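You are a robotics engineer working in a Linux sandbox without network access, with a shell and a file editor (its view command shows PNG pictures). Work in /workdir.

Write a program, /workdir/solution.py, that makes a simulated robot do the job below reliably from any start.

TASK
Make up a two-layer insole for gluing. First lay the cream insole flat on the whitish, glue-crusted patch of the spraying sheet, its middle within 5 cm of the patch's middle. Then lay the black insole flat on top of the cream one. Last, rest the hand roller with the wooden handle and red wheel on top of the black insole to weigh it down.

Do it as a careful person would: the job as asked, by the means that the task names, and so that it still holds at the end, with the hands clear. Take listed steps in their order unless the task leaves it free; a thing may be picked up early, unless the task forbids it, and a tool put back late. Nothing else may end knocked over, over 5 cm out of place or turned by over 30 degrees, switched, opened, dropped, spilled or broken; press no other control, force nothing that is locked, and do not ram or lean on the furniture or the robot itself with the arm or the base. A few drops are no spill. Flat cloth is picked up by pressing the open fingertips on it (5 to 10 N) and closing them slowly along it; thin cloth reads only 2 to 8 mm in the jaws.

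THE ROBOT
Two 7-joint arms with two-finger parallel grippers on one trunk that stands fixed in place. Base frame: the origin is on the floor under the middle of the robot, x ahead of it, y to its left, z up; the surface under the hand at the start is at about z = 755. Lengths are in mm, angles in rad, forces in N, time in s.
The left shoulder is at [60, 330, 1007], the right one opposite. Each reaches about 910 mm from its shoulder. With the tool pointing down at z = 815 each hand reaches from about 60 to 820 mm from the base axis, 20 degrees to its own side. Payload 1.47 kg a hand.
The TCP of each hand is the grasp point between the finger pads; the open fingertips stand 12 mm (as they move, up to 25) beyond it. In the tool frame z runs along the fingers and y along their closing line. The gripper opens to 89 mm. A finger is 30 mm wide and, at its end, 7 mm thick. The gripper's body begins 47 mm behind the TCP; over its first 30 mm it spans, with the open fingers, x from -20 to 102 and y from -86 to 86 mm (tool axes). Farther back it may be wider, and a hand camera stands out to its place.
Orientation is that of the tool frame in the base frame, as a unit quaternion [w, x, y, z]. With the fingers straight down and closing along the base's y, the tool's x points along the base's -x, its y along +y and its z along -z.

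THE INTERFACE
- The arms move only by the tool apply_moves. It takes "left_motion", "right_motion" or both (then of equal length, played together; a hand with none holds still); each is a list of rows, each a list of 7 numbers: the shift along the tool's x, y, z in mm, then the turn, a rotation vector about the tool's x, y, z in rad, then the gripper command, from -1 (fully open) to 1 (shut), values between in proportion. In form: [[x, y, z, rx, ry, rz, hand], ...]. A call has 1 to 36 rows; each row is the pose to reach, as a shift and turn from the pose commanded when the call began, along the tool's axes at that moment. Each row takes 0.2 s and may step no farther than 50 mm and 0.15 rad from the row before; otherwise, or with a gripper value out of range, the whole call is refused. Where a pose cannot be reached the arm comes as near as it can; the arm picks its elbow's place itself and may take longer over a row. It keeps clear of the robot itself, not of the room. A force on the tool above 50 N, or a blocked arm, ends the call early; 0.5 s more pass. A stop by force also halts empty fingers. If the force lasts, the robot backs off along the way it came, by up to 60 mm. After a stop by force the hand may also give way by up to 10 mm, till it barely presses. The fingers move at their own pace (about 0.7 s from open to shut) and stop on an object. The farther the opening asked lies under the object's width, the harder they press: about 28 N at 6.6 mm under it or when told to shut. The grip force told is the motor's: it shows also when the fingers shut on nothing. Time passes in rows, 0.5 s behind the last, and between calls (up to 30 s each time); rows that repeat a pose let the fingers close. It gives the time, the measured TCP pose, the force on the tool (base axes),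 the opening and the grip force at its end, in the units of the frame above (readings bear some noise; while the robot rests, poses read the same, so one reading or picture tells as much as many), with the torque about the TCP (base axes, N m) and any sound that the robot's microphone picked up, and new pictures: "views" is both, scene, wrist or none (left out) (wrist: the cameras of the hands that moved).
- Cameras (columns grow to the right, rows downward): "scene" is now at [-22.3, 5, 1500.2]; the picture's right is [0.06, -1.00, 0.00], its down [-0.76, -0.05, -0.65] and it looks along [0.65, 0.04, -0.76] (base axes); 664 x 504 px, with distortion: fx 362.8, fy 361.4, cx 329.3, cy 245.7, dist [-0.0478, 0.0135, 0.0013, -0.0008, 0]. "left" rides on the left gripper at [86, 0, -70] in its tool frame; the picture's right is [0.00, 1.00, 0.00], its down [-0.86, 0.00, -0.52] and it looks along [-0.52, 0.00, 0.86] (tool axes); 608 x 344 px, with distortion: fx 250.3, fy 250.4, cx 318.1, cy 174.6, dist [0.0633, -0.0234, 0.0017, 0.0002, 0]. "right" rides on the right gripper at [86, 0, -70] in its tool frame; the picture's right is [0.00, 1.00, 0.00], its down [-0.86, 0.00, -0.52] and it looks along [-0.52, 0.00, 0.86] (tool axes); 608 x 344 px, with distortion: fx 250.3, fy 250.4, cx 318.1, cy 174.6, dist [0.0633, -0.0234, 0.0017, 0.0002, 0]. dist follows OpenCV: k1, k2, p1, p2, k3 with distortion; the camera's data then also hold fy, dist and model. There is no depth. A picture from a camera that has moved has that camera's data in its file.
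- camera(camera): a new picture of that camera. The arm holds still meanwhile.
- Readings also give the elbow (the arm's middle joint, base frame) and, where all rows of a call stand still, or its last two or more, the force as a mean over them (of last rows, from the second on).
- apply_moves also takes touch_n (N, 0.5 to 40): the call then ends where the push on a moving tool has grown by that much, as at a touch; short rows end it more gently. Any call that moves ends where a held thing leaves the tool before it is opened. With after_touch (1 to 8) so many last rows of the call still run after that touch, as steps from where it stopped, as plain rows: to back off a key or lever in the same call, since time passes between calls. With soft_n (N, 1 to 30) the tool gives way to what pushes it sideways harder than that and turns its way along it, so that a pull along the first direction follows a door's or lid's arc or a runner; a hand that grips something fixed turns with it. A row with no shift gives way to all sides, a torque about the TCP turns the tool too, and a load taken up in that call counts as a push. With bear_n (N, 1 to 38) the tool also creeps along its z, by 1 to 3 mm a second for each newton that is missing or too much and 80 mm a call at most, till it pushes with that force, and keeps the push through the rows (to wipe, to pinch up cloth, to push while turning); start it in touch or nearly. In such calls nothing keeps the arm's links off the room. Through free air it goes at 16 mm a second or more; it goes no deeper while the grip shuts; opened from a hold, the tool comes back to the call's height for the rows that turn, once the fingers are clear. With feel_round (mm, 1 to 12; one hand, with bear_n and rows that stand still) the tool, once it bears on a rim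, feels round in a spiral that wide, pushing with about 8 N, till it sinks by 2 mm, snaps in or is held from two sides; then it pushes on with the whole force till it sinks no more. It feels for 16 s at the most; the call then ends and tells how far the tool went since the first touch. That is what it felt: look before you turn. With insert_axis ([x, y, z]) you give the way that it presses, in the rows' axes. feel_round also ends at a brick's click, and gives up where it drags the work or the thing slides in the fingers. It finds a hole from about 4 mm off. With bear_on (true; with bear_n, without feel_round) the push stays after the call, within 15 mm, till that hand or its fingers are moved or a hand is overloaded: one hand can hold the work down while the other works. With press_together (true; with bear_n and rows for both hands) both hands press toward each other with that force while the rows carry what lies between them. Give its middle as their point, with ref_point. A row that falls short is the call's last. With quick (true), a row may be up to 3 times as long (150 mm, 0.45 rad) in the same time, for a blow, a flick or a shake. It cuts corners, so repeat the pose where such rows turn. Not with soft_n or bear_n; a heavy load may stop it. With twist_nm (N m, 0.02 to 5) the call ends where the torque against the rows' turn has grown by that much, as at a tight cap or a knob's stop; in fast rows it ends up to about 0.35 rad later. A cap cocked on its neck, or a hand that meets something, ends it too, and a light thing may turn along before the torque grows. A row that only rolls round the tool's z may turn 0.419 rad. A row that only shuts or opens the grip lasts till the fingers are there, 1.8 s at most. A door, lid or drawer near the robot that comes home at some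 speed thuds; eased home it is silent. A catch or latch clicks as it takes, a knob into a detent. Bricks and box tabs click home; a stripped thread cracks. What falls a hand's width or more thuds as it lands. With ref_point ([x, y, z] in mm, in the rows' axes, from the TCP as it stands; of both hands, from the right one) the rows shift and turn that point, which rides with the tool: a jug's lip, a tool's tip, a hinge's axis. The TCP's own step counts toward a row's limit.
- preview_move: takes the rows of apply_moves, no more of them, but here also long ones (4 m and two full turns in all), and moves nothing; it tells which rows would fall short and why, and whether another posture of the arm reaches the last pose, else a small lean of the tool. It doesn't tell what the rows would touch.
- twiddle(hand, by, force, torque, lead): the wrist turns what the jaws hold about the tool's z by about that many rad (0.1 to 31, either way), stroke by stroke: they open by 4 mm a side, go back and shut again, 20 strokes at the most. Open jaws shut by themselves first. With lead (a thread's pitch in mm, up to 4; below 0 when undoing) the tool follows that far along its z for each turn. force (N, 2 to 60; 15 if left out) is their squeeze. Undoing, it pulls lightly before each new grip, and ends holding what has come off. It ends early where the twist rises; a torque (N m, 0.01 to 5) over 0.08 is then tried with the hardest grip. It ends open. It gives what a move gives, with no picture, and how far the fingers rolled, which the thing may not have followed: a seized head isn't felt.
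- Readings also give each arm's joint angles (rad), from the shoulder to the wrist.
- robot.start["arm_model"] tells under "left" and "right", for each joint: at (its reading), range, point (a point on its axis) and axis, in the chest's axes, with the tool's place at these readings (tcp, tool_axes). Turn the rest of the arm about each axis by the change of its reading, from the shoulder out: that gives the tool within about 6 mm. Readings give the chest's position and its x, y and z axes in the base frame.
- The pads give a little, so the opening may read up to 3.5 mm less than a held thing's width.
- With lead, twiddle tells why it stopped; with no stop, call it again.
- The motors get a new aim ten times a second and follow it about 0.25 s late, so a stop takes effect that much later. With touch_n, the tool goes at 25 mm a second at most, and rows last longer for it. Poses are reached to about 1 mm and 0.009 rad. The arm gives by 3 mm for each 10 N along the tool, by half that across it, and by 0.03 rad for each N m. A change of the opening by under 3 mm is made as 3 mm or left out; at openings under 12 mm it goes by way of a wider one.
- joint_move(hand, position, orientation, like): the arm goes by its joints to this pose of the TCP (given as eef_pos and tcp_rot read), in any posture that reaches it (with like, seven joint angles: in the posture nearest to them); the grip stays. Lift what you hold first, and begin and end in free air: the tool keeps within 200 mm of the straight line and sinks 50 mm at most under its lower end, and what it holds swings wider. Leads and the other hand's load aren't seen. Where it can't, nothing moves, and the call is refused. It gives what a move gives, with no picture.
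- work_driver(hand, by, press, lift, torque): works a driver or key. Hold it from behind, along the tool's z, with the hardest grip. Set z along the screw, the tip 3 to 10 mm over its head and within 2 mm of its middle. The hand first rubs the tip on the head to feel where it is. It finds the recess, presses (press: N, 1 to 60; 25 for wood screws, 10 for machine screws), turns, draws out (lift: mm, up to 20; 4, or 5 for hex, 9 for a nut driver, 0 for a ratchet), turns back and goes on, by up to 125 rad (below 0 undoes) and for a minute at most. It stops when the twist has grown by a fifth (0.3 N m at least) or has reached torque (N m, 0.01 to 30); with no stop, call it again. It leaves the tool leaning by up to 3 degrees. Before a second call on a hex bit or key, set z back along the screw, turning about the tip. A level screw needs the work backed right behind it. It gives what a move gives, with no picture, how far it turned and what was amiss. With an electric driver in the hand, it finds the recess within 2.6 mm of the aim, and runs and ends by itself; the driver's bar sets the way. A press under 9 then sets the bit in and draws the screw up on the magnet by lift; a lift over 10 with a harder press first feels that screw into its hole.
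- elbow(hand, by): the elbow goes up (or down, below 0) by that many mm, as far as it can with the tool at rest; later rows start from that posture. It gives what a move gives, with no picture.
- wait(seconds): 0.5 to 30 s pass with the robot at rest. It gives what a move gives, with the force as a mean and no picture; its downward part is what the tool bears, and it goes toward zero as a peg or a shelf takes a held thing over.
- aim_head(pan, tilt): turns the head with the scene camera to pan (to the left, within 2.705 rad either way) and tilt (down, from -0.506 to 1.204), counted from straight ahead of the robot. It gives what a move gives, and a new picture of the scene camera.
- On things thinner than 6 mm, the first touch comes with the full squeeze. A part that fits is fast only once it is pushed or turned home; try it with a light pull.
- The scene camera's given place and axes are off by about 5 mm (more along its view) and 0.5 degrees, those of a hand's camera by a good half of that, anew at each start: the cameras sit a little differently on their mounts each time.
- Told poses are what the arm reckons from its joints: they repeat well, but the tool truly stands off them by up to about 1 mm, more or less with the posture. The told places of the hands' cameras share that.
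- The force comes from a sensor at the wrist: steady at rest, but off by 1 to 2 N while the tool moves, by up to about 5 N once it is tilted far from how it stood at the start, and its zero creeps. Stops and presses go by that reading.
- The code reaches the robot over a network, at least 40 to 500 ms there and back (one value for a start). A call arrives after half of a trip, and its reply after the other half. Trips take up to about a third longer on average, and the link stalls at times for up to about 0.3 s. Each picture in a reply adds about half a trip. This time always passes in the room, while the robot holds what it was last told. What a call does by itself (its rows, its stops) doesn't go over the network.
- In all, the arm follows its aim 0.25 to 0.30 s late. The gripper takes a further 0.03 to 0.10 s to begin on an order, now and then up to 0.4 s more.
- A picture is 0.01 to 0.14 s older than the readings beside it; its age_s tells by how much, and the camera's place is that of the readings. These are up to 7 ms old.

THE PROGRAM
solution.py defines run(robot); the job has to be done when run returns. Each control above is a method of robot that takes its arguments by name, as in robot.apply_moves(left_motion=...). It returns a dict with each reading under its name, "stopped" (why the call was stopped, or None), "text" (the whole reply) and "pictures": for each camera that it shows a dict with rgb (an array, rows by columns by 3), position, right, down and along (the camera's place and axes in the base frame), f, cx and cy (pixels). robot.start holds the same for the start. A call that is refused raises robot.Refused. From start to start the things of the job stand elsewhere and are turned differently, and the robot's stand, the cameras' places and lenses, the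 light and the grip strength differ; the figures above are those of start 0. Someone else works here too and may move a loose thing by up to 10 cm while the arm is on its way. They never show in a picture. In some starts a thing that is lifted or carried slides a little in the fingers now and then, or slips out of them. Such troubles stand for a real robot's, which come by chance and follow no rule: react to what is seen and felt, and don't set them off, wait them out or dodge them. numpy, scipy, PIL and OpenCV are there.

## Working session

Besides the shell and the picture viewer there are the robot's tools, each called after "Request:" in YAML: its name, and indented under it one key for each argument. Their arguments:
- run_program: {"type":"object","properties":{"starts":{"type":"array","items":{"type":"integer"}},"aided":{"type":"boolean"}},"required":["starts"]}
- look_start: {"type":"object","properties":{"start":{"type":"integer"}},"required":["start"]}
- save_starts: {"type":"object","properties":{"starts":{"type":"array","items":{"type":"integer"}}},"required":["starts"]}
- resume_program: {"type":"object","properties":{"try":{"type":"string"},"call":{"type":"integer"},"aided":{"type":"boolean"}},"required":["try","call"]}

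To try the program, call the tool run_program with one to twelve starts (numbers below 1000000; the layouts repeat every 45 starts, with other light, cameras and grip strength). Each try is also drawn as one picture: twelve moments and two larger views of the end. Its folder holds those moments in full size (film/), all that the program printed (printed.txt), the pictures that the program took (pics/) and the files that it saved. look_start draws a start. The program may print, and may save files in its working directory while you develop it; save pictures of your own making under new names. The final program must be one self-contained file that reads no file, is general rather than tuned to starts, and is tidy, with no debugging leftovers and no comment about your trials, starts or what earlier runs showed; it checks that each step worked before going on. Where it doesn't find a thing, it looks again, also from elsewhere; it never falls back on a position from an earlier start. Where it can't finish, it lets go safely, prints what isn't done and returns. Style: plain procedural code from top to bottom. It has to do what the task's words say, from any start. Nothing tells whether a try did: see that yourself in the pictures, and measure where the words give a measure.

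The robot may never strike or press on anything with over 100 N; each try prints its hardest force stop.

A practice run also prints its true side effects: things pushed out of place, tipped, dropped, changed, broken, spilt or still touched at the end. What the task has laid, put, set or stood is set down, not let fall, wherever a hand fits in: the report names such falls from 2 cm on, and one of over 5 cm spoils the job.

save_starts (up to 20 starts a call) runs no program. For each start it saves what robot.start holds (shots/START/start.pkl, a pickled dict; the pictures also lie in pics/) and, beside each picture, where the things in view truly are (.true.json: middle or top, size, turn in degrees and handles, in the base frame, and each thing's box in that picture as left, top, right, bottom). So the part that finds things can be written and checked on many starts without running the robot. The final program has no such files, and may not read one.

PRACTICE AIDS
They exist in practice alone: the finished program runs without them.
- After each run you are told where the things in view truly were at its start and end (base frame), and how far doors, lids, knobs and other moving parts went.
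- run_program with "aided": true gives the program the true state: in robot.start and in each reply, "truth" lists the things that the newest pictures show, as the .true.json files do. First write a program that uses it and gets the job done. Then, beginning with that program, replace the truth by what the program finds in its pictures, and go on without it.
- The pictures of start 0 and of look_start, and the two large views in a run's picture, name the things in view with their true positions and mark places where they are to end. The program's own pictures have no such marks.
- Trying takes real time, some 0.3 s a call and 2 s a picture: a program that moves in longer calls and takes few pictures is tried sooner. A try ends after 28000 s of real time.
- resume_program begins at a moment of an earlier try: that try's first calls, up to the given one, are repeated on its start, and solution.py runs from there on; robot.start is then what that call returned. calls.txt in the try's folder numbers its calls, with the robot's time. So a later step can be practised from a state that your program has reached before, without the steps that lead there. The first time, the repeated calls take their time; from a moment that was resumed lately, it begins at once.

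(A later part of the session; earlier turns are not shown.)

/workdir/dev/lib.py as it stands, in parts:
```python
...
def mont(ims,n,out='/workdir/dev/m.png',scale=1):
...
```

Request:
run_program:
  starts: [0,3,8,9,23,26,46,58,62,68,75,113]
  aided: true

```text
start 0: the program ran to its end; ended at 22 s after 8 calls; force stops 0; side effects: none; picture: runs/006_start0/film.png
truly, at the start (base frame, mm): medium foam insole middle [696.0, 276.0, 755.0], turned -179.0 degrees; spraying sheet top [785.0, 85.0, 755.0], turned -90.0 degrees; large black foam insole middle [714.0, 439.0, 758.0], turned 90.0 degrees; hand roller middle [401.0, 247.0, 763.0], turned -145.0 degrees; glue spray gun middle [618.0, -28.0, 771.0], turned 21.0 degrees; glue flow knob middle [527.0, -11.0, 765.0], turned to 360.0 degrees (shut 0.0, open 360.0); spray width knob middle [527.0, 12.0, 765.0], turned to 180.0 degrees (shut 0.0, open 180.0); spray gun trigger middle [624.0, -26.0, 771.0], turned to -0.0 degrees (shut 0.0, open 16.0); roller wheel middle [337.0, 203.0, 769.0], turned to -0.0 degrees (shut 0.0, open 360.0); crumpled film scrap middle [718.0, -159.0, 755.0]; rubber band middle [784.0, -78.0, 756.0], turned -75.0 degrees; rubber band middle [827.0, -81.0, 756.0], turned -75.0 degrees; yellow glue hose middle [769.0, -356.0, 901.0]
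truly, at the end (base frame, mm): medium foam insole middle [696.0, 276.0, 755.0], turned -179.0 degrees; spraying sheet top [785.0, 85.0, 755.0], turned -90.0 degrees; large black foam insole middle [714.0, 439.0, 758.0], turned 90.0 degrees; hand roller middle [401.0, 247.0, 763.0], turned -145.0 degrees; roller wheel middle [337.0, 203.0, 769.0], turned to -0.0 degrees (shut 0.0, open 360.0); spray width knob middle [527.0, 12.0, 765.0], turned to 180.0 degrees (shut 0.0, open 180.0); blue air hose middle [591.0, -549.0, 797.0]; glue flow knob middle [527.0, -11.0, 765.0], turned to 360.0 degrees (shut 0.0, open 360.0); glue spray gun middle [618.0, -28.0, 771.0], turned 21.0 degrees; spray gun trigger middle [624.0, -26.0, 771.0], turned to -0.0 degrees (shut 0.0, open 16.0)
truly, parts that move: glue flow knob turns from 0 (shut) to 360 (open) degrees: 360 at the start, 360 to 360 on the way, 360 at the end; spray width knob turns from 0 (shut) to 180 (open) degrees: 180 at the start, 180 to 180 on the way, 180 at the end; spray gun trigger turns from 0 (shut) to 16 (open) degrees: -0 at the start, -0 to -0 on the way, -0 at the end; roller wheel turns from 0 (shut) to 360 (open) degrees: -0 at the start, -0 to -0 on the way, -0 at the end
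(790, 130) [ 7.2700e+02  1.4700e+02  1.0497e+03 -2.7000e-01  5.2000e-01] [0.0, 0.379, 0.325, 1.532, -0.183, 0.728, 0.106]
(730, 520) [6.6700e+02 5.0330e+02 1.0512e+03 2.8000e-01 5.4000e-01] [-0.351, 0.147, 0.075, 1.833, -0.009, 0.625, 0.003]
(390, 130) [ 3.3500e+02  1.6260e+02  1.0524e+03 -5.4000e-01  5.3000e-01] [0.166, -1.047, 0.284, 2.728, 0.412, 0.939, -0.323]

start 3: the program ran to its end; ended at 18 s after 8 calls; force stops 0; side effects: none; picture: runs/006_start3/film.png
truly, at the start (base frame, mm): medium foam insole middle [696.0, 226.0, 755.0], turned -179.0 degrees; spraying sheet top [785.0, 35.0, 755.0], turned -90.0 degrees; large black foam insole middle [587.0, 539.0, 758.0], turned 19.0 degrees; hand roller middle [384.0, 1.0, 763.0], turned -68.0 degrees; roller wheel middle [412.0, -71.0, 769.0], turned to -0.0 degrees (shut 0.0, open 360.0); spray width knob middle [527.0, -38.0, 765.0], turned to 180.0 degrees (shut 0.0, open 180.0); glue flow knob middle [527.0, -61.0, 765.0], turned to 360.0 degrees (shut 0.0, open 360.0); glue spray gun middle [618.0, -78.0, 771.0], turned 21.0 degrees; spray gun trigger middle [624.0, -76.0, 771.0], turned to -0.0 degrees (shut 0.0, open 16.0)
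truly, at the end (base frame, mm): medium foam insole middle [696.0, 226.0, 755.0], turned -179.0 degrees; spraying sheet top [785.0, 35.0, 755.0], turned -90.0 degrees; large black foam insole middle [587.0, 539.0, 758.0], turned 19.0 degrees; hand roller middle [384.0, 1.0, 763.0], turned -68.0 degrees; roller wheel middle [412.0, -71.0, 769.0], turned to -0.0 degrees (shut 0.0, open 360.0); blue air hose middle [591.0, -599.0, 797.0]; spray width knob middle [527.0, -38.0, 765.0], turned to 180.0 degrees (shut 0.0, open 180.0); glue flow knob middle [527.0, -61.0, 765.0], turned to 360.0 degrees (shut 0.0, open 360.0); blue crate lid middle [658.0, -445.0, 757.0], turned -90.0 degrees; glue spray gun middle [618.0, -78.0, 771.0], turned 21.0 degrees; woven sack of foam blanks middle [708.0, -441.0, 824.0], turned -89.0 degrees
truly, parts that move: roller wheel turns from 0 (shut) to 360 (open) degrees: -0 at the start, -0 to -0 on the way, -0 at the end; spray width knob turns from 0 (shut) to 180 (open) degrees: 180 at the start, 180 to 180 on the way, 180 at the end; glue flow knob turns from 0 (shut) to 360 (open) degrees: 360 at the start, 360 to 360 on the way, 360 at the end; spray gun trigger turns from 0 (shut) to 16 (open) degrees: -0 at the start, -0 to -0 on the way, -0 at the end
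(790, 130) [ 7.2720e+02  1.4780e+02  1.0506e+03 -2.7000e-01  5.3000e-01] [0.126, 0.363, 0.173, 1.541, -0.106, 0.712, 0.065]
(730, 520) [6.6720e+02 5.0260e+02 1.0502e+03 2.7000e-01 5.3000e-01] [-0.211, 0.15, -0.072, 1.829, 0.031, 0.632, -0.023]
(390, 130) [ 3.3460e+02  1.6220e+02  1.0504e+03 -5.4000e-01  5.3000e-01] [0.307, -1.019, 0.188, 2.74, 0.262, 0.897, -0.204]

start 8: the program ran to its end; ended at 18 s after 8 calls; force stops 0; side effects: none; picture: runs/006_start8/film.png
truly, at the start (base frame, mm): medium foam insole middle [746.0, 326.0, 755.0], turned -179.0 degrees; spraying sheet top [835.0, 135.0, 755.0], turned -90.0 degrees; large black foam insole middle [834.0, 527.0, 758.0], turned 79.0 degrees; hand roller middle [410.0, 323.0, 763.0], turned -116.0 degrees; glue flow knob middle [577.0, 39.0, 765.0], turned to 360.0 degrees (shut 0.0, open 360.0); spray width knob middle [577.0, 61.0, 765.0], turned to 180.0 degrees (shut 0.0, open 180.0); glue spray gun middle [668.0, 22.0, 771.0], turned 21.0 degrees; spray gun trigger middle [674.0, 24.0, 771.0], turned to -0.0 degrees (shut 0.0, open 16.0); crumpled film scrap middle [768.0, -109.0, 755.0]; roller wheel middle [375.0, 254.0, 769.0], turned to -0.0 degrees (shut 0.0, open 360.0); rubber band middle [834.0, -28.0, 756.0], turned -75.0 degrees; rubber band middle [877.0, -31.0, 756.0], turned -75.0 degrees; yellow glue hose middle [819.0, -306.0, 901.0]; woven sack of foam blanks middle [758.0, -341.0, 824.0], turned -89.0 degrees
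truly, at the end (base frame, mm): medium foam insole middle [746.0, 326.0, 755.0], turned -179.0 degrees; spraying sheet top [835.0, 135.0, 755.0], turned -90.0 degrees; large black foam insole middle [834.0, 527.0, 758.0], turned 79.0 degrees; hand roller middle [410.0, 323.0, 763.0], turned -116.0 degrees; roller wheel middle [375.0, 254.0, 769.0], turned to -0.0 degrees (shut 0.0, open 360.0); spray width knob middle [577.0, 61.0, 765.0], turned to 180.0 degrees (shut 0.0, open 180.0); glue flow knob middle [577.0, 39.0, 765.0], turned to 360.0 degrees (shut 0.0, open 360.0); blue air hose middle [641.0, -499.0, 797.0]; glue spray gun middle [668.0, 22.0, 771.0], turned 21.0 degrees
truly, parts that move: glue flow knob turns from 0 (shut) to 360 (open) degrees: 360 at the start, 360 to 360 on the way, 360 at the end; spray width knob turns from 0 (shut) to 180 (open) degrees: 180 at the start, 180 to 180 on the way, 180 at the end; spray gun trigger turns from 0 (shut) to 16 (open) degrees: -0 at the start, -0 to -0 on the way, -0 at the end; roller wheel turns from 0 (shut) to 360 (open) degrees: -0 at the start, -0 to -0 on the way, -0 at the end
(790, 130) [ 7.2740e+02  1.4720e+02  1.0506e+03 -2.7000e-01  5.3000e-01] [0.164, 0.361, 0.126, 1.541, -0.077, 0.709, 0.047]
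(730, 520) [6.6660e+02 5.0310e+02 1.0508e+03 2.7000e-01 5.3000e-01] [-0.169, 0.15, -0.117, 1.827, 0.04, 0.635, -0.033]
(390, 130) [ 3.3690e+02  1.6130e+02  1.0509e+03 -5.4000e-01  5.2000e-01] [0.307, -1.007, 0.188, 2.735, 0.262, 0.89, -0.197]

start 9: the program ran to its end; ended at 18 s after 8 calls; force stops 0; side effects: none; picture: runs/006_start9/film.png
truly, at the start (base frame, mm): medium foam insole middle [746.0, 226.0, 755.0], turned -179.0 degrees; spraying sheet top [835.0, 35.0, 755.0], turned -90.0 degrees; large black foam insole middle [831.0, 375.0, 758.0], turned -140.0 degrees; hand roller middle [397.0, 34.0, 763.0], turned -121.0 degrees; roller wheel middle [356.0, -32.0, 769.0], turned to -0.0 degrees (shut 0.0, open 360.0); glue flow knob middle [577.0, -61.0, 765.0], turned to 360.0 degrees (shut 0.0, open 360.0); spray width knob middle [577.0, -39.0, 765.0], turned to 180.0 degrees (shut 0.0, open 180.0); glue spray gun middle [668.0, -78.0, 771.0], turned 21.0 degrees; spray gun trigger middle [674.0, -76.0, 771.0], turned to -0.0 degrees (shut 0.0, open 16.0); crumpled film scrap middle [768.0, -209.0, 755.0]
truly, at the end (base frame, mm): medium foam insole middle [746.0, 226.0, 755.0], turned -179.0 degrees; spraying sheet top [835.0, 35.0, 755.0], turned -90.0 degrees; large black foam insole middle [831.0, 375.0, 758.0], turned -140.0 degrees; hand roller middle [397.0, 34.0, 763.0], turned -121.0 degrees; roller wheel middle [356.0, -32.0, 769.0], turned to -0.0 degrees (shut 0.0, open 360.0); spray width knob middle [577.0, -39.0, 765.0], turned to 180.0 degrees (shut 0.0, open 180.0); blue air hose middle [641.0, -599.0, 797.0]; glue flow knob middle [577.0, -61.0, 765.0], turned to 360.0 degrees (shut 0.0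, open 360.0)
truly, parts that move: roller wheel turns from 0 (shut) to 360 (open) degrees: -0 at the start, -0 to -0 on the way, -0 at the end; glue flow knob turns from 0 (shut) to 360 (open) degrees: 360 at the start, 360 to 360 on the way, 360 at the end; spray width knob turns from 0 (shut) to 180 (open) degrees: 180 at the start, 180 to 180 on the way, 180 at the end; spray gun trigger turns from 0 (shut) to 16 (open) degrees: -0 at the start, -0 to -0 on the way, -0 at the end
(790, 130) [ 7.2710e+02  1.4680e+02  1.0516e+03 -2.7000e-01  5.3000e-01] [0.161, 0.361, 0.129, 1.538, -0.07, 0.716, 0.042]
(730, 520) [6.6680e+02 5.0310e+02 1.0504e+03 2.7000e-01 5.3000e-01] [-0.168, 0.148, -0.119, 1.833, 0.045, 0.628, -0.033]
(390, 130) [ 3.3530e+02  1.6270e+02  1.0507e+03 -5.4000e-01  5.2000e-01] [0.312, -1.014, 0.182, 2.737, 0.253, 0.897, -0.197]

start 23: the program ran to its end; ended at 17 s after 8 calls; force stops 0; side effects: none; picture: runs/006_start23/film.png
truly, at the start (base frame, mm): medium foam insole middle [645.0, 281.0, 754.0], turned 178.0 degrees; spraying sheet top [785.0, 85.0, 755.0], turned -90.0 degrees; large black foam insole middle [752.0, 561.0, 758.0], turned -163.0 degrees; hand roller middle [350.0, 71.0, 763.0], turned 12.0 degrees; roller wheel middle [426.0, 87.0, 769.0], turned to -0.0 degrees (shut 0.0, open 360.0); spray width knob middle [527.0, 12.0, 765.0], turned to 180.0 degrees (shut 0.0, open 180.0); glue flow knob middle [527.0, -11.0, 765.0], turned to 360.0 degrees (shut 0.0, open 360.0); glue spray gun middle [618.0, -28.0, 771.0], turned 21.0 degrees; spray gun trigger middle [624.0, -26.0, 771.0], turned to -0.0 degrees (shut 0.0, open 16.0); crumpled film scrap middle [718.0, -159.0, 755.0]; rubber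 band middle [784.0, -78.0, 756.0], turned -75.0 degrees; rubber band middle [827.0, -81.0, 756.0], turned -75.0 degrees
truly, at the end (base frame, mm): medium foam insole middle [645.0, 281.0, 754.0], turned 178.0 degrees; spraying sheet top [785.0, 85.0, 755.0], turned -90.0 degrees; large black foam insole middle [752.0, 561.0, 758.0], turned -163.0 degrees; hand roller middle [350.0, 71.0, 763.0], turned 12.0 degrees; roller wheel middle [426.0, 87.0, 769.0], turned to -0.0 degrees (shut 0.0, open 360.0); spray width knob middle [527.0, 12.0, 765.0], turned to 180.0 degrees (shut 0.0, open 180.0); blue air hose middle [591.0, -549.0, 797.0]; glue flow knob middle [527.0, -11.0, 765.0], turned to 360.0 degrees (shut 0.0, open 360.0); glue spray gun middle [618.0, -28.0, 771.0], turned 21.0 degrees; spray gun trigger middle [624.0, -26.0, 771.0], turned to -0.0 degrees (shut 0.0, open 16.0); blue crate lid middle [658.0, -395.0, 757.0], turned -90.0 degrees
truly, parts that move: roller wheel turns from 0 (shut) to 360 (open) degrees: -0 at the start, -0 to -0 on the way, -0 at the end; spray width knob turns from 0 (shut) to 180 (open) degrees: 180 at the start, 180 to 180 on the way, 180 at the end; glue flow knob turns from 0 (shut) to 360 (open) degrees: 360 at the start, 360 to 360 on the way, 360 at the end; spray gun trigger turns from 0 (shut) to 16 (open) degrees: -0 at the start, -0 to -0 on the way, -0 at the end
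(790, 130) [ 7.2740e+02  1.4770e+02  1.0522e+03 -2.7000e-01  5.3000e-01] [0.168, 0.36, 0.119, 1.539, -0.059, 0.712, 0.037]
(730, 520) [6.6680e+02 5.0240e+02 1.0514e+03 2.8000e-01 5.4000e-01] [-0.155, 0.147, -0.129, 1.833, 0.038, 0.63, -0.024]
(390, 130) [ 3.3550e+02  1.6220e+02  1.0507e+03 -5.4000e-01  5.3000e-01] [0.318, -1.019, 0.182, 2.744, 0.251, 0.887, -0.192]

start 26: the program ran to its end; ended at 20 s after 8 calls; force stops 0; side effects: none; picture: runs/006_start26/film.png
truly, at the start (base frame, mm): medium foam insole middle [746.0, 276.0, 755.0], turned -179.0 degrees; spraying sheet top [835.0, 85.0, 755.0], turned -90.0 degrees; large black foam insole middle [866.0, 654.0, 758.0], turned 148.0 degrees; hand roller middle [305.0, 228.0, 763.0], turned -81.0 degrees; spray width knob middle [577.0, 11.0, 765.0], turned to 180.0 degrees (shut 0.0, open 180.0); glue flow knob middle [577.0, -11.0, 765.0], turned to 360.0 degrees (shut 0.0, open 360.0); roller wheel middle [317.0, 152.0, 769.0], turned to -0.0 degrees (shut 0.0, open 360.0); glue spray gun middle [668.0, -28.0, 771.0], turned 21.0 degrees; spray gun trigger middle [674.0, -26.0, 771.0], turned to -0.0 degrees (shut 0.0, open 16.0); crumpled film scrap middle [768.0, -159.0, 755.0]; rubber band middle [834.0, -78.0, 756.0], turned -75.0 degrees
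truly, at the end (base frame, mm): medium foam insole middle [746.0, 276.0, 755.0], turned -179.0 degrees; spraying sheet top [835.0, 85.0, 755.0], turned -90.0 degrees; large black foam insole middle [866.0, 654.0, 758.0], turned 148.0 degrees; hand roller middle [305.0, 228.0, 763.0], turned -81.0 degrees; roller wheel middle [317.0, 152.0, 769.0], turned to -0.0 degrees (shut 0.0, open 360.0); spray width knob middle [577.0, 11.0, 765.0], turned to 180.0 degrees (shut 0.0, open 180.0); glue flow knob middle [577.0, -11.0, 765.0], turned to 360.0 degrees (shut 0.0, open 360.0); blue air hose middle [641.0, -549.0, 797.0]
truly, parts that move: spray width knob turns from 0 (shut) to 180 (open) degrees: 180 at the start, 180 to 180 on the way, 180 at the end; glue flow knob turns from 0 (shut) to 360 (open) degrees: 360 at the start, 360 to 360 on the way, 360 at the end; roller wheel turns from 0 (shut) to 360 (open) degrees: -0 at the start, -0 to -0 on the way, -0 at the end; spray gun trigger turns from 0 (shut) to 16 (open) degrees: -0 at the start, -0 to -0 on the way, -0 at the end
(790, 130) [ 7.2660e+02  1.4810e+02  1.0519e+03 -2.6000e-01  5.3000e-01] [0.031, 0.367, 0.283, 1.545, -0.159, 0.714, 0.098]
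(730, 520) [6.6780e+02 5.0270e+02 1.0495e+03 2.8000e-01 5.3000e-01] [-0.309, 0.154, 0.035, 1.824, -0.007, 0.637, 0.003]
(390, 130) [ 3.3430e+02  1.6360e+02  1.0519e+03 -5.5000e-01  5.3000e-01] [0.188, -1.049, 0.269, 2.737, 0.391, 0.929, -0.312]

start 46: the program ran to its end; ended at 17 s after 8 calls; force stops 0; side effects: none; picture: runs/006_start46/film.png
truly, at the start (base frame, mm): medium foam insole middle [696.0, 276.0, 755.0], turned -179.0 degrees; spraying sheet top [785.0, 85.0, 755.0], turned -90.0 degrees; large black foam insole middle [704.0, 602.0, 758.0], turned 56.0 degrees; hand roller middle [328.0, 232.0, 763.0], turned -5.0 degrees; spray width knob middle [527.0, 12.0, 765.0], turned to 180.0 degrees (shut 0.0, open 180.0); glue flow knob middle [527.0, -11.0, 765.0], turned to 360.0 degrees (shut 0.0, open 360.0); glue spray gun middle [618.0, -28.0, 771.0], turned 21.0 degrees; spray gun trigger middle [624.0, -26.0, 771.0], turned to -0.0 degrees (shut 0.0, open 16.0); roller wheel middle [405.0, 224.0, 769.0], turned to -0.0 degrees (shut 0.0, open 360.0); crumpled film scrap middle [718.0, -159.0, 755.0]; rubber band middle [784.0, -78.0, 756.0], turned -75.0 degrees; rubber band middle [827.0, -81.0, 756.0], turned -75.0 degrees
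truly, at the end (base frame, mm): medium foam insole middle [696.0, 276.0, 755.0], turned -179.0 degrees; spraying sheet top [785.0, 85.0, 755.0], turned -90.0 degrees; large black foam insole middle [704.0, 602.0, 758.0], turned 56.0 degrees; hand roller middle [328.0, 232.0, 763.0], turned -5.0 degrees; roller wheel middle [405.0, 224.0, 769.0], turned to -0.0 degrees (shut 0.0, open 360.0); spray width knob middle [527.0, 12.0, 765.0], turned to 180.0 degrees (shut 0.0, open 180.0); blue air hose middle [591.0, -549.0, 797.0]; glue flow knob middle [527.0, -11.0, 765.0], turned to 360.0 degrees (shut 0.0, open 360.0); glue spray gun middle [618.0, -28.0, 771.0], turned 21.0 degrees; spray gun trigger middle [624.0, -26.0, 771.0], turned to -0.0 degrees (shut 0.0, open 16.0); blue crate lid middle [658.0, -395.0, 757.0], turned -90.0 degrees
truly, parts that move: spray width knob turns from 0 (shut) to 180 (open) degrees: 180 at the start, 180 to 180 on the way, 180 at the end; glue flow knob turns from 0 (shut) to 360 (open) degrees: 360 at the start, 360 to 360 on the way, 360 at the end; spray gun trigger turns from 0 (shut) to 16 (open) degrees: -0 at the start, -0 to -0 on the way, -0 at the end; roller wheel turns from 0 (shut) to 360 (open) degrees: -0 at the start, -0 to -0 on the way, -0 at the end
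(790, 130) [ 7.2710e+02  1.4670e+02  1.0515e+03 -2.6000e-01  5.3000e-01] [0.168, 0.36, 0.122, 1.543, -0.07, 0.71, 0.045]
(730, 520) [6.6840e+02 5.0380e+02 1.0501e+03 2.7000e-01 5.3000e-01] [-0.166, 0.154, -0.122, 1.826, 0.051, 0.628, -0.044]
(390, 130) [ 3.3600e+02  1.6160e+02  1.0515e+03 -5.4000e-01  5.2000e-01] [0.314, -1.009, 0.185, 2.733, 0.251, 0.897, -0.188]

start 58: the program ran to its end; ended at 18 s after 8 calls; force stops 0; side effects: none; picture: runs/006_start58/film.png
truly, at the start (base frame, mm): medium foam insole middle [746.0, 226.0, 755.0], turned -179.0 degrees; spraying sheet top [835.0, 35.0, 755.0], turned -90.0 degrees; large black foam insole middle [749.0, 512.0, 758.0], turned 78.0 degrees; hand roller middle [410.0, -6.0, 763.0], turned 49.0 degrees; roller wheel middle [461.0, 52.0, 769.0], turned to -0.0 degrees (shut 0.0, open 360.0); spray width knob middle [577.0, -39.0, 765.0], turned to 180.0 degrees (shut 0.0, open 180.0); glue flow knob middle [577.0, -61.0, 765.0], turned to 360.0 degrees (shut 0.0, open 360.0); glue spray gun middle [668.0, -78.0, 771.0], turned 21.0 degrees; spray gun trigger middle [674.0, -76.0, 771.0], turned to -0.0 degrees (shut 0.0, open 16.0)
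truly, at the end (base frame, mm): medium foam insole middle [746.0, 226.0, 755.0], turned -179.0 degrees; spraying sheet top [835.0, 35.0, 755.0], turned -90.0 degrees; large black foam insole middle [749.0, 512.0, 758.0], turned 78.0 degrees; hand roller middle [410.0, -6.0, 763.0], turned 49.0 degrees; roller wheel middle [461.0, 52.0, 769.0], turned to -0.0 degrees (shut 0.0, open 360.0); spray width knob middle [577.0, -39.0, 765.0], turned to 180.0 degrees (shut 0.0, open 180.0); blue air hose middle [641.0, -599.0, 797.0]; glue flow knob middle [577.0, -61.0, 765.0], turned to 360.0 degrees (shut 0.0, open 360.0)
truly, parts that move: roller wheel turns from 0 (shut) to 360 (open) degrees: -0 at the start, -0 to -0 on the way, -0 at the end; spray width knob turns from 0 (shut) to 180 (open) degrees: 180 at the start, 180 to 180 on the way, 180 at the end; glue flow knob turns from 0 (shut) to 360 (open) degrees: 360 at the start, 360 to 360 on the way, 360 at the end; spray gun trigger turns from 0 (shut) to 16 (open) degrees: -0 at the start, -0 to -0 on the way, -0 at the end
(790, 130) [ 7.2610e+02  1.4750e+02  1.0517e+03 -2.7000e-01  5.3000e-01] [0.052, 0.365, 0.257, 1.545, -0.133, 0.714, 0.075]
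(730, 520) [6.6670e+02 5.0220e+02 1.0502e+03 2.8000e-01 5.3000e-01] [-0.279, 0.148, 0.002, 1.829, 0.005, 0.635, 0.0]
(390, 130) [ 3.3380e+02  1.6410e+02  1.0497e+03 -5.5000e-01  5.3000e-01] [0.223, -1.045, 0.246, 2.745, 0.356, 0.916, -0.286]

start 62: the program ran to its end; ended at 18 s after 8 calls; force stops 0; side effects: none; picture: runs/006_start62/film.png
truly, at the start (base frame, mm): medium foam insole middle [746.0, 226.0, 755.0], turned -179.0 degrees; spraying sheet top [835.0, 35.0, 755.0], turned -90.0 degrees; large black foam insole middle [710.0, 574.0, 758.0], turned 93.0 degrees; hand roller middle [449.0, -37.0, 763.0], turned 107.0 degrees; roller wheel middle [427.0, 37.0, 769.0], turned to -0.0 degrees (shut 0.0, open 360.0); spray width knob middle [577.0, -39.0, 765.0], turned to 180.0 degrees (shut 0.0, open 180.0); glue flow knob middle [577.0, -61.0, 765.0], turned to 360.0 degrees (shut 0.0, open 360.0); glue spray gun middle [668.0, -78.0, 771.0], turned 21.0 degrees; spray gun trigger middle [674.0, -76.0, 771.0], turned to -0.0 degrees (shut 0.0, open 16.0)
truly, at the end (base frame, mm): medium foam insole middle [746.0, 226.0, 755.0], turned -179.0 degrees; spraying sheet top [835.0, 35.0, 755.0], turned -90.0 degrees; large black foam insole middle [710.0, 574.0, 758.0], turned 93.0 degrees; hand roller middle [449.0, -37.0, 763.0], turned 107.0 degrees; roller wheel middle [427.0, 37.0, 769.0], turned to -0.0 degrees (shut 0.0, open 360.0); spray width knob middle [577.0, -39.0, 765.0], turned to 180.0 degrees (shut 0.0, open 180.0); blue air hose middle [641.0, -599.0, 797.0]; glue flow knob middle [577.0, -61.0, 765.0], turned to 360.0 degrees (shut 0.0, open 360.0)
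truly, parts that move: roller wheel turns from 0 (shut) to 360 (open) degrees: -0 at the start, -0 to -0 on the way, -0 at the end; spray width knob turns from 0 (shut) to 180 (open) degrees: 180 at the start, 180 to 180 on the way, 180 at the end; glue flow knob turns from 0 (shut) to 360 (open) degrees: 360 at the start, 360 to 360 on the way, 360 at the end; spray gun trigger turns from 0 (shut) to 16 (open) degrees: -0 at the start, -0 to -0 on the way, -0 at the end
(790, 130) [ 7.2730e+02  1.4740e+02  1.0521e+03 -2.6000e-01  5.4000e-01] [-0.002, 0.374, 0.323, 1.539, -0.176, 0.717, 0.106]
(730, 520) [6.685e+02 5.029e+02 1.051e+03 2.700e-01 5.400e-01] [-0.347, 0.154, 0.073, 1.822, -0.012, 0.634, 0.005]
(390, 130) [ 3.3380e+02  1.6370e+02  1.0535e+03 -5.4000e-01  5.3000e-01] [0.161, -1.054, 0.286, 2.726, 0.415, 0.948, -0.333]

start 68: the program ran to its end; ended at 18 s after 8 calls; force stops 0; side effects: none; picture: runs/006_start68/film.png
truly, at the start (base frame, mm): medium foam insole middle [645.0, 281.0, 754.0], turned 178.0 degrees; spraying sheet top [785.0, 85.0, 755.0], turned -90.0 degrees; large black foam insole middle [752.0, 561.0, 758.0], turned -163.0 degrees; hand roller middle [350.0, 71.0, 763.0], turned 12.0 degrees; roller wheel middle [426.0, 87.0, 769.0], turned to -0.0 degrees (shut 0.0, open 360.0); spray width knob middle [527.0, 12.0, 765.0], turned to 180.0 degrees (shut 0.0, open 180.0); glue flow knob middle [527.0, -11.0, 765.0], turned to 360.0 degrees (shut 0.0, open 360.0); glue spray gun middle [618.0, -28.0, 771.0], turned 21.0 degrees; spray gun trigger middle [624.0, -26.0, 771.0], turned to -0.0 degrees (shut 0.0, open 16.0); crumpled film scrap middle [718.0, -159.0, 755.0]; rubber band middle [784.0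, -78.0, 756.0], turned -75.0 degrees; rubber band middle [827.0, -81.0, 756.0], turned -75.0 degrees
truly, at the end (base frame, mm): medium foam insole middle [645.0, 281.0, 754.0], turned 178.0 degrees; spraying sheet top [785.0, 85.0, 755.0], turned -90.0 degrees; large black foam insole middle [752.0, 561.0, 758.0], turned -163.0 degrees; hand roller middle [350.0, 71.0, 763.0], turned 12.0 degrees; roller wheel middle [426.0, 87.0, 769.0], turned to -0.0 degrees (shut 0.0, open 360.0); spray width knob middle [527.0, 12.0, 765.0], turned to 180.0 degrees (shut 0.0, open 180.0); blue air hose middle [591.0, -549.0, 797.0]; glue flow knob middle [527.0, -11.0, 765.0], turned to 360.0 degrees (shut 0.0, open 360.0); glue spray gun middle [618.0, -28.0, 771.0], turned 21.0 degrees; spray gun trigger middle [624.0, -26.0, 771.0], turned to -0.0 degrees (shut 0.0, open 16.0); blue crate lid middle [658.0, -395.0, 757.0], turned -90.0 degrees
truly, parts that move: roller wheel turns from 0 (shut) to 360 (open) degrees: -0 at the start, -0 to -0 on the way, -0 at the end; spray width knob turns from 0 (shut) to 180 (open) degrees: 180 at the start, 180 to 180 on the way, 180 at the end; glue flow knob turns from 0 (shut) to 360 (open) degrees: 360 at the start, 360 to 360 on the way, 360 at the end; spray gun trigger turns from 0 (shut) to 16 (open) degrees: -0 at the start, -0 to -0 on the way, -0 at the end
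(790, 130) [ 7.2630e+02  1.4670e+02  1.0517e+03 -2.7000e-01  5.3000e-01] [0.159, 0.354, 0.131, 1.552, -0.07, 0.702, 0.042]
(730, 520) [6.6740e+02 5.0320e+02 1.0505e+03 2.8000e-01 5.3000e-01] [-0.166, 0.152, -0.119, 1.824, 0.026, 0.639, -0.017]
(390, 130) [ 3.340e+02  1.636e+02  1.052e+03 -5.400e-01  5.300e-01] [0.305, -1.031, 0.185, 2.745, 0.267, 0.899, -0.211]

start 75: the program ran to its end; ended at 18 s after 8 calls; force stops 0; side effects: none; picture: runs/006_start75/film.png
truly, at the start (base frame, mm): medium foam insole middle [746.0, 326.0, 755.0], turned -179.0 degrees; spraying sheet top [835.0, 135.0, 755.0], turned -90.0 degrees; large black foam insole middle [708.0, 496.0, 758.0], turned -16.0 degrees; hand roller middle [472.0, 281.0, 763.0], turned -128.0 degrees; glue flow knob middle [577.0, 39.0, 765.0], turned to 360.0 degrees (shut 0.0, open 360.0); spray width knob middle [577.0, 62.0, 765.0], turned to 180.0 degrees (shut 0.0, open 180.0); glue spray gun middle [668.0, 23.0, 771.0], turned 21.0 degrees; spray gun trigger middle [674.0, 24.0, 771.0], turned to -0.0 degrees (shut 0.0, open 16.0); roller wheel middle [424.0, 221.0, 769.0], turned to -0.0 degrees (shut 0.0, open 360.0); crumpled film scrap middle [768.0, -109.0, 755.0]; rubber band middle [834.0, -28.0, 756.0], turned -75.0 degrees; yellow glue hose middle [819.0, -306.0, 901.0]; rubber band middle [877.0, -31.0, 756.0], turned -75.0 degrees; woven sack of foam blanks middle [759.0, -341.0, 824.0], turned -89.0 degrees; blue crate lid middle [708.0, -345.0, 757.0], turned -90.0 degrees
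truly, at the end (base frame, mm): medium foam insole middle [746.0, 326.0, 755.0], turned -179.0 degrees; spraying sheet top [835.0, 135.0, 755.0], turned -90.0 degrees; large black foam insole middle [708.0, 496.0, 758.0], turned -16.0 degrees; hand roller middle [472.0, 281.0, 763.0], turned -128.0 degrees; roller wheel middle [424.0, 221.0, 769.0], turned to -0.0 degrees (shut 0.0, open 360.0); spray width knob middle [577.0, 62.0, 765.0], turned to 180.0 degrees (shut 0.0, open 180.0); glue flow knob middle [577.0, 39.0, 765.0], turned to 360.0 degrees (shut 0.0, open 360.0); blue air hose middle [641.0, -499.0, 797.0]; glue spray gun middle [668.0, 23.0, 771.0], turned 21.0 degrees
truly, parts that move: glue flow knob turns from 0 (shut) to 360 (open) degrees: 360 at the start, 360 to 360 on the way, 360 at the end; spray width knob turns from 0 (shut) to 180 (open) degrees: 180 at the start, 180 to 180 on the way, 180 at the end; spray gun trigger turns from 0 (shut) to 16 (open) degrees: -0 at the start, -0 to -0 on the way, -0 at the end; roller wheel turns from 0 (shut) to 360 (open) degrees: -0 at the start, -0 to -0 on the way, -0 at the end
(790, 130) [ 7.2670e+02  1.4690e+02  1.0513e+03 -2.6000e-01  5.3000e-01] [0.077, 0.368, 0.232, 1.536, -0.136, 0.721, 0.084]
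(730, 520) [6.6920e+02 5.0280e+02 1.0497e+03 2.7000e-01 5.3000e-01] [-0.264, 0.155, -0.014, 1.822, 0.007, 0.632, -0.009]
(390, 130) [ 3.3410e+02  1.6300e+02  1.0519e+03 -5.4000e-01  5.3000e-01] [0.22, -1.045, 0.25, 2.738, 0.358, 0.918, -0.278]

start 113: the program ran to its end; ended at 21 s after 8 calls; force stops 0; side effects: none; picture: runs/006_start113/film.png
truly, at the start (base frame, mm): medium foam insole middle [645.0, 281.0, 754.0], turned 178.0 degrees; spraying sheet top [785.0, 85.0, 755.0], turned -90.0 degrees; large black foam insole middle [752.0, 561.0, 758.0], turned -163.0 degrees; hand roller middle [350.0, 71.0, 763.0], turned 12.0 degrees; roller wheel middle [426.0, 87.0, 769.0], turned to -0.0 degrees (shut 0.0, open 360.0); spray width knob middle [527.0, 12.0, 765.0], turned to 180.0 degrees (shut 0.0, open 180.0); glue flow knob middle [527.0, -11.0, 765.0], turned to 360.0 degrees (shut 0.0, open 360.0); glue spray gun middle [618.0, -28.0, 771.0], turned 21.0 degrees; spray gun trigger middle [624.0, -26.0, 771.0], turned to -0.0 degrees (shut 0.0, open 16.0); crumpled film scrap middle [718.0, -159.0, 755.0]; rubber band middle [784.0, -78.0, 756.0], turned -75.0 degrees
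truly, at the end (base frame, mm): medium foam insole middle [645.0, 281.0, 754.0], turned 178.0 degrees; spraying sheet top [785.0, 85.0, 755.0], turned -90.0 degrees; large black foam insole middle [752.0, 561.0, 758.0], turned -163.0 degrees; hand roller middle [350.0, 71.0, 763.0], turned 12.0 degrees; roller wheel middle [426.0, 87.0, 769.0], turned to -0.0 degrees (shut 0.0, open 360.0); spray width knob middle [527.0, 12.0, 765.0], turned to 180.0 degrees (shut 0.0, open 180.0); blue air hose middle [591.0, -549.0, 797.0]; glue flow knob middle [527.0, -11.0, 765.0], turned to 360.0 degrees (shut 0.0, open 360.0); glue spray gun middle [618.0, -28.0, 771.0], turned 21.0 degrees; spray gun trigger middle [624.0, -26.0, 771.0], turned to -0.0 degrees (shut 0.0, open 16.0); blue crate lid middle [658.0, -395.0, 757.0], turned -90.0 degrees; woven sack of foam blanks middle [708.0, -391.0, 824.0], turned -89.0 degrees
truly, parts that move: roller wheel turns from 0 (shut) to 360 (open) degrees: -0 at the start, -0 to -0 on the way, -0 at the end; spray width knob turns from 0 (shut) to 180 (open) degrees: 180 at the start, 180 to 180 on the way, 180 at the end; glue flow knob turns from 0 (shut) to 360 (open) degrees: 360 at the start, 360 to 360 on the way, 360 at the end; spray gun trigger turns from 0 (shut) to 16 (open) degrees: -0 at the start, -0 to -0 on the way, -0 at the end
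(790, 130) [ 7.2750e+02  1.4740e+02  1.0503e+03 -2.6000e-01  5.3000e-01] [0.171, 0.363, 0.117, 1.538, -0.075, 0.716, 0.052]
(730, 520) [6.6910e+02 5.0340e+02 1.0508e+03 2.7000e-01 5.3000e-01] [-0.162, 0.157, -0.124, 1.82, 0.045, 0.634, -0.037]
(390, 130) [ 3.3570e+02  1.6270e+02  1.0508e+03 -5.4000e-01  5.2000e-01] [0.312, -1.012, 0.18, 2.737, 0.257, 0.895, -0.201]
```

```bash
cd /workdir/dev; python3 -c "
from lib import *
import glob
L=[0, 3, 8, 9, 23, 26, 46, 58, 62, 68, 75, 113]
f=[sorted(glob.glob(f'../runs/006_start{s}/pics/*left.png'))[1] for s in L]
mont(f,3,scale=.9)
"
```

```text
(no output)
```

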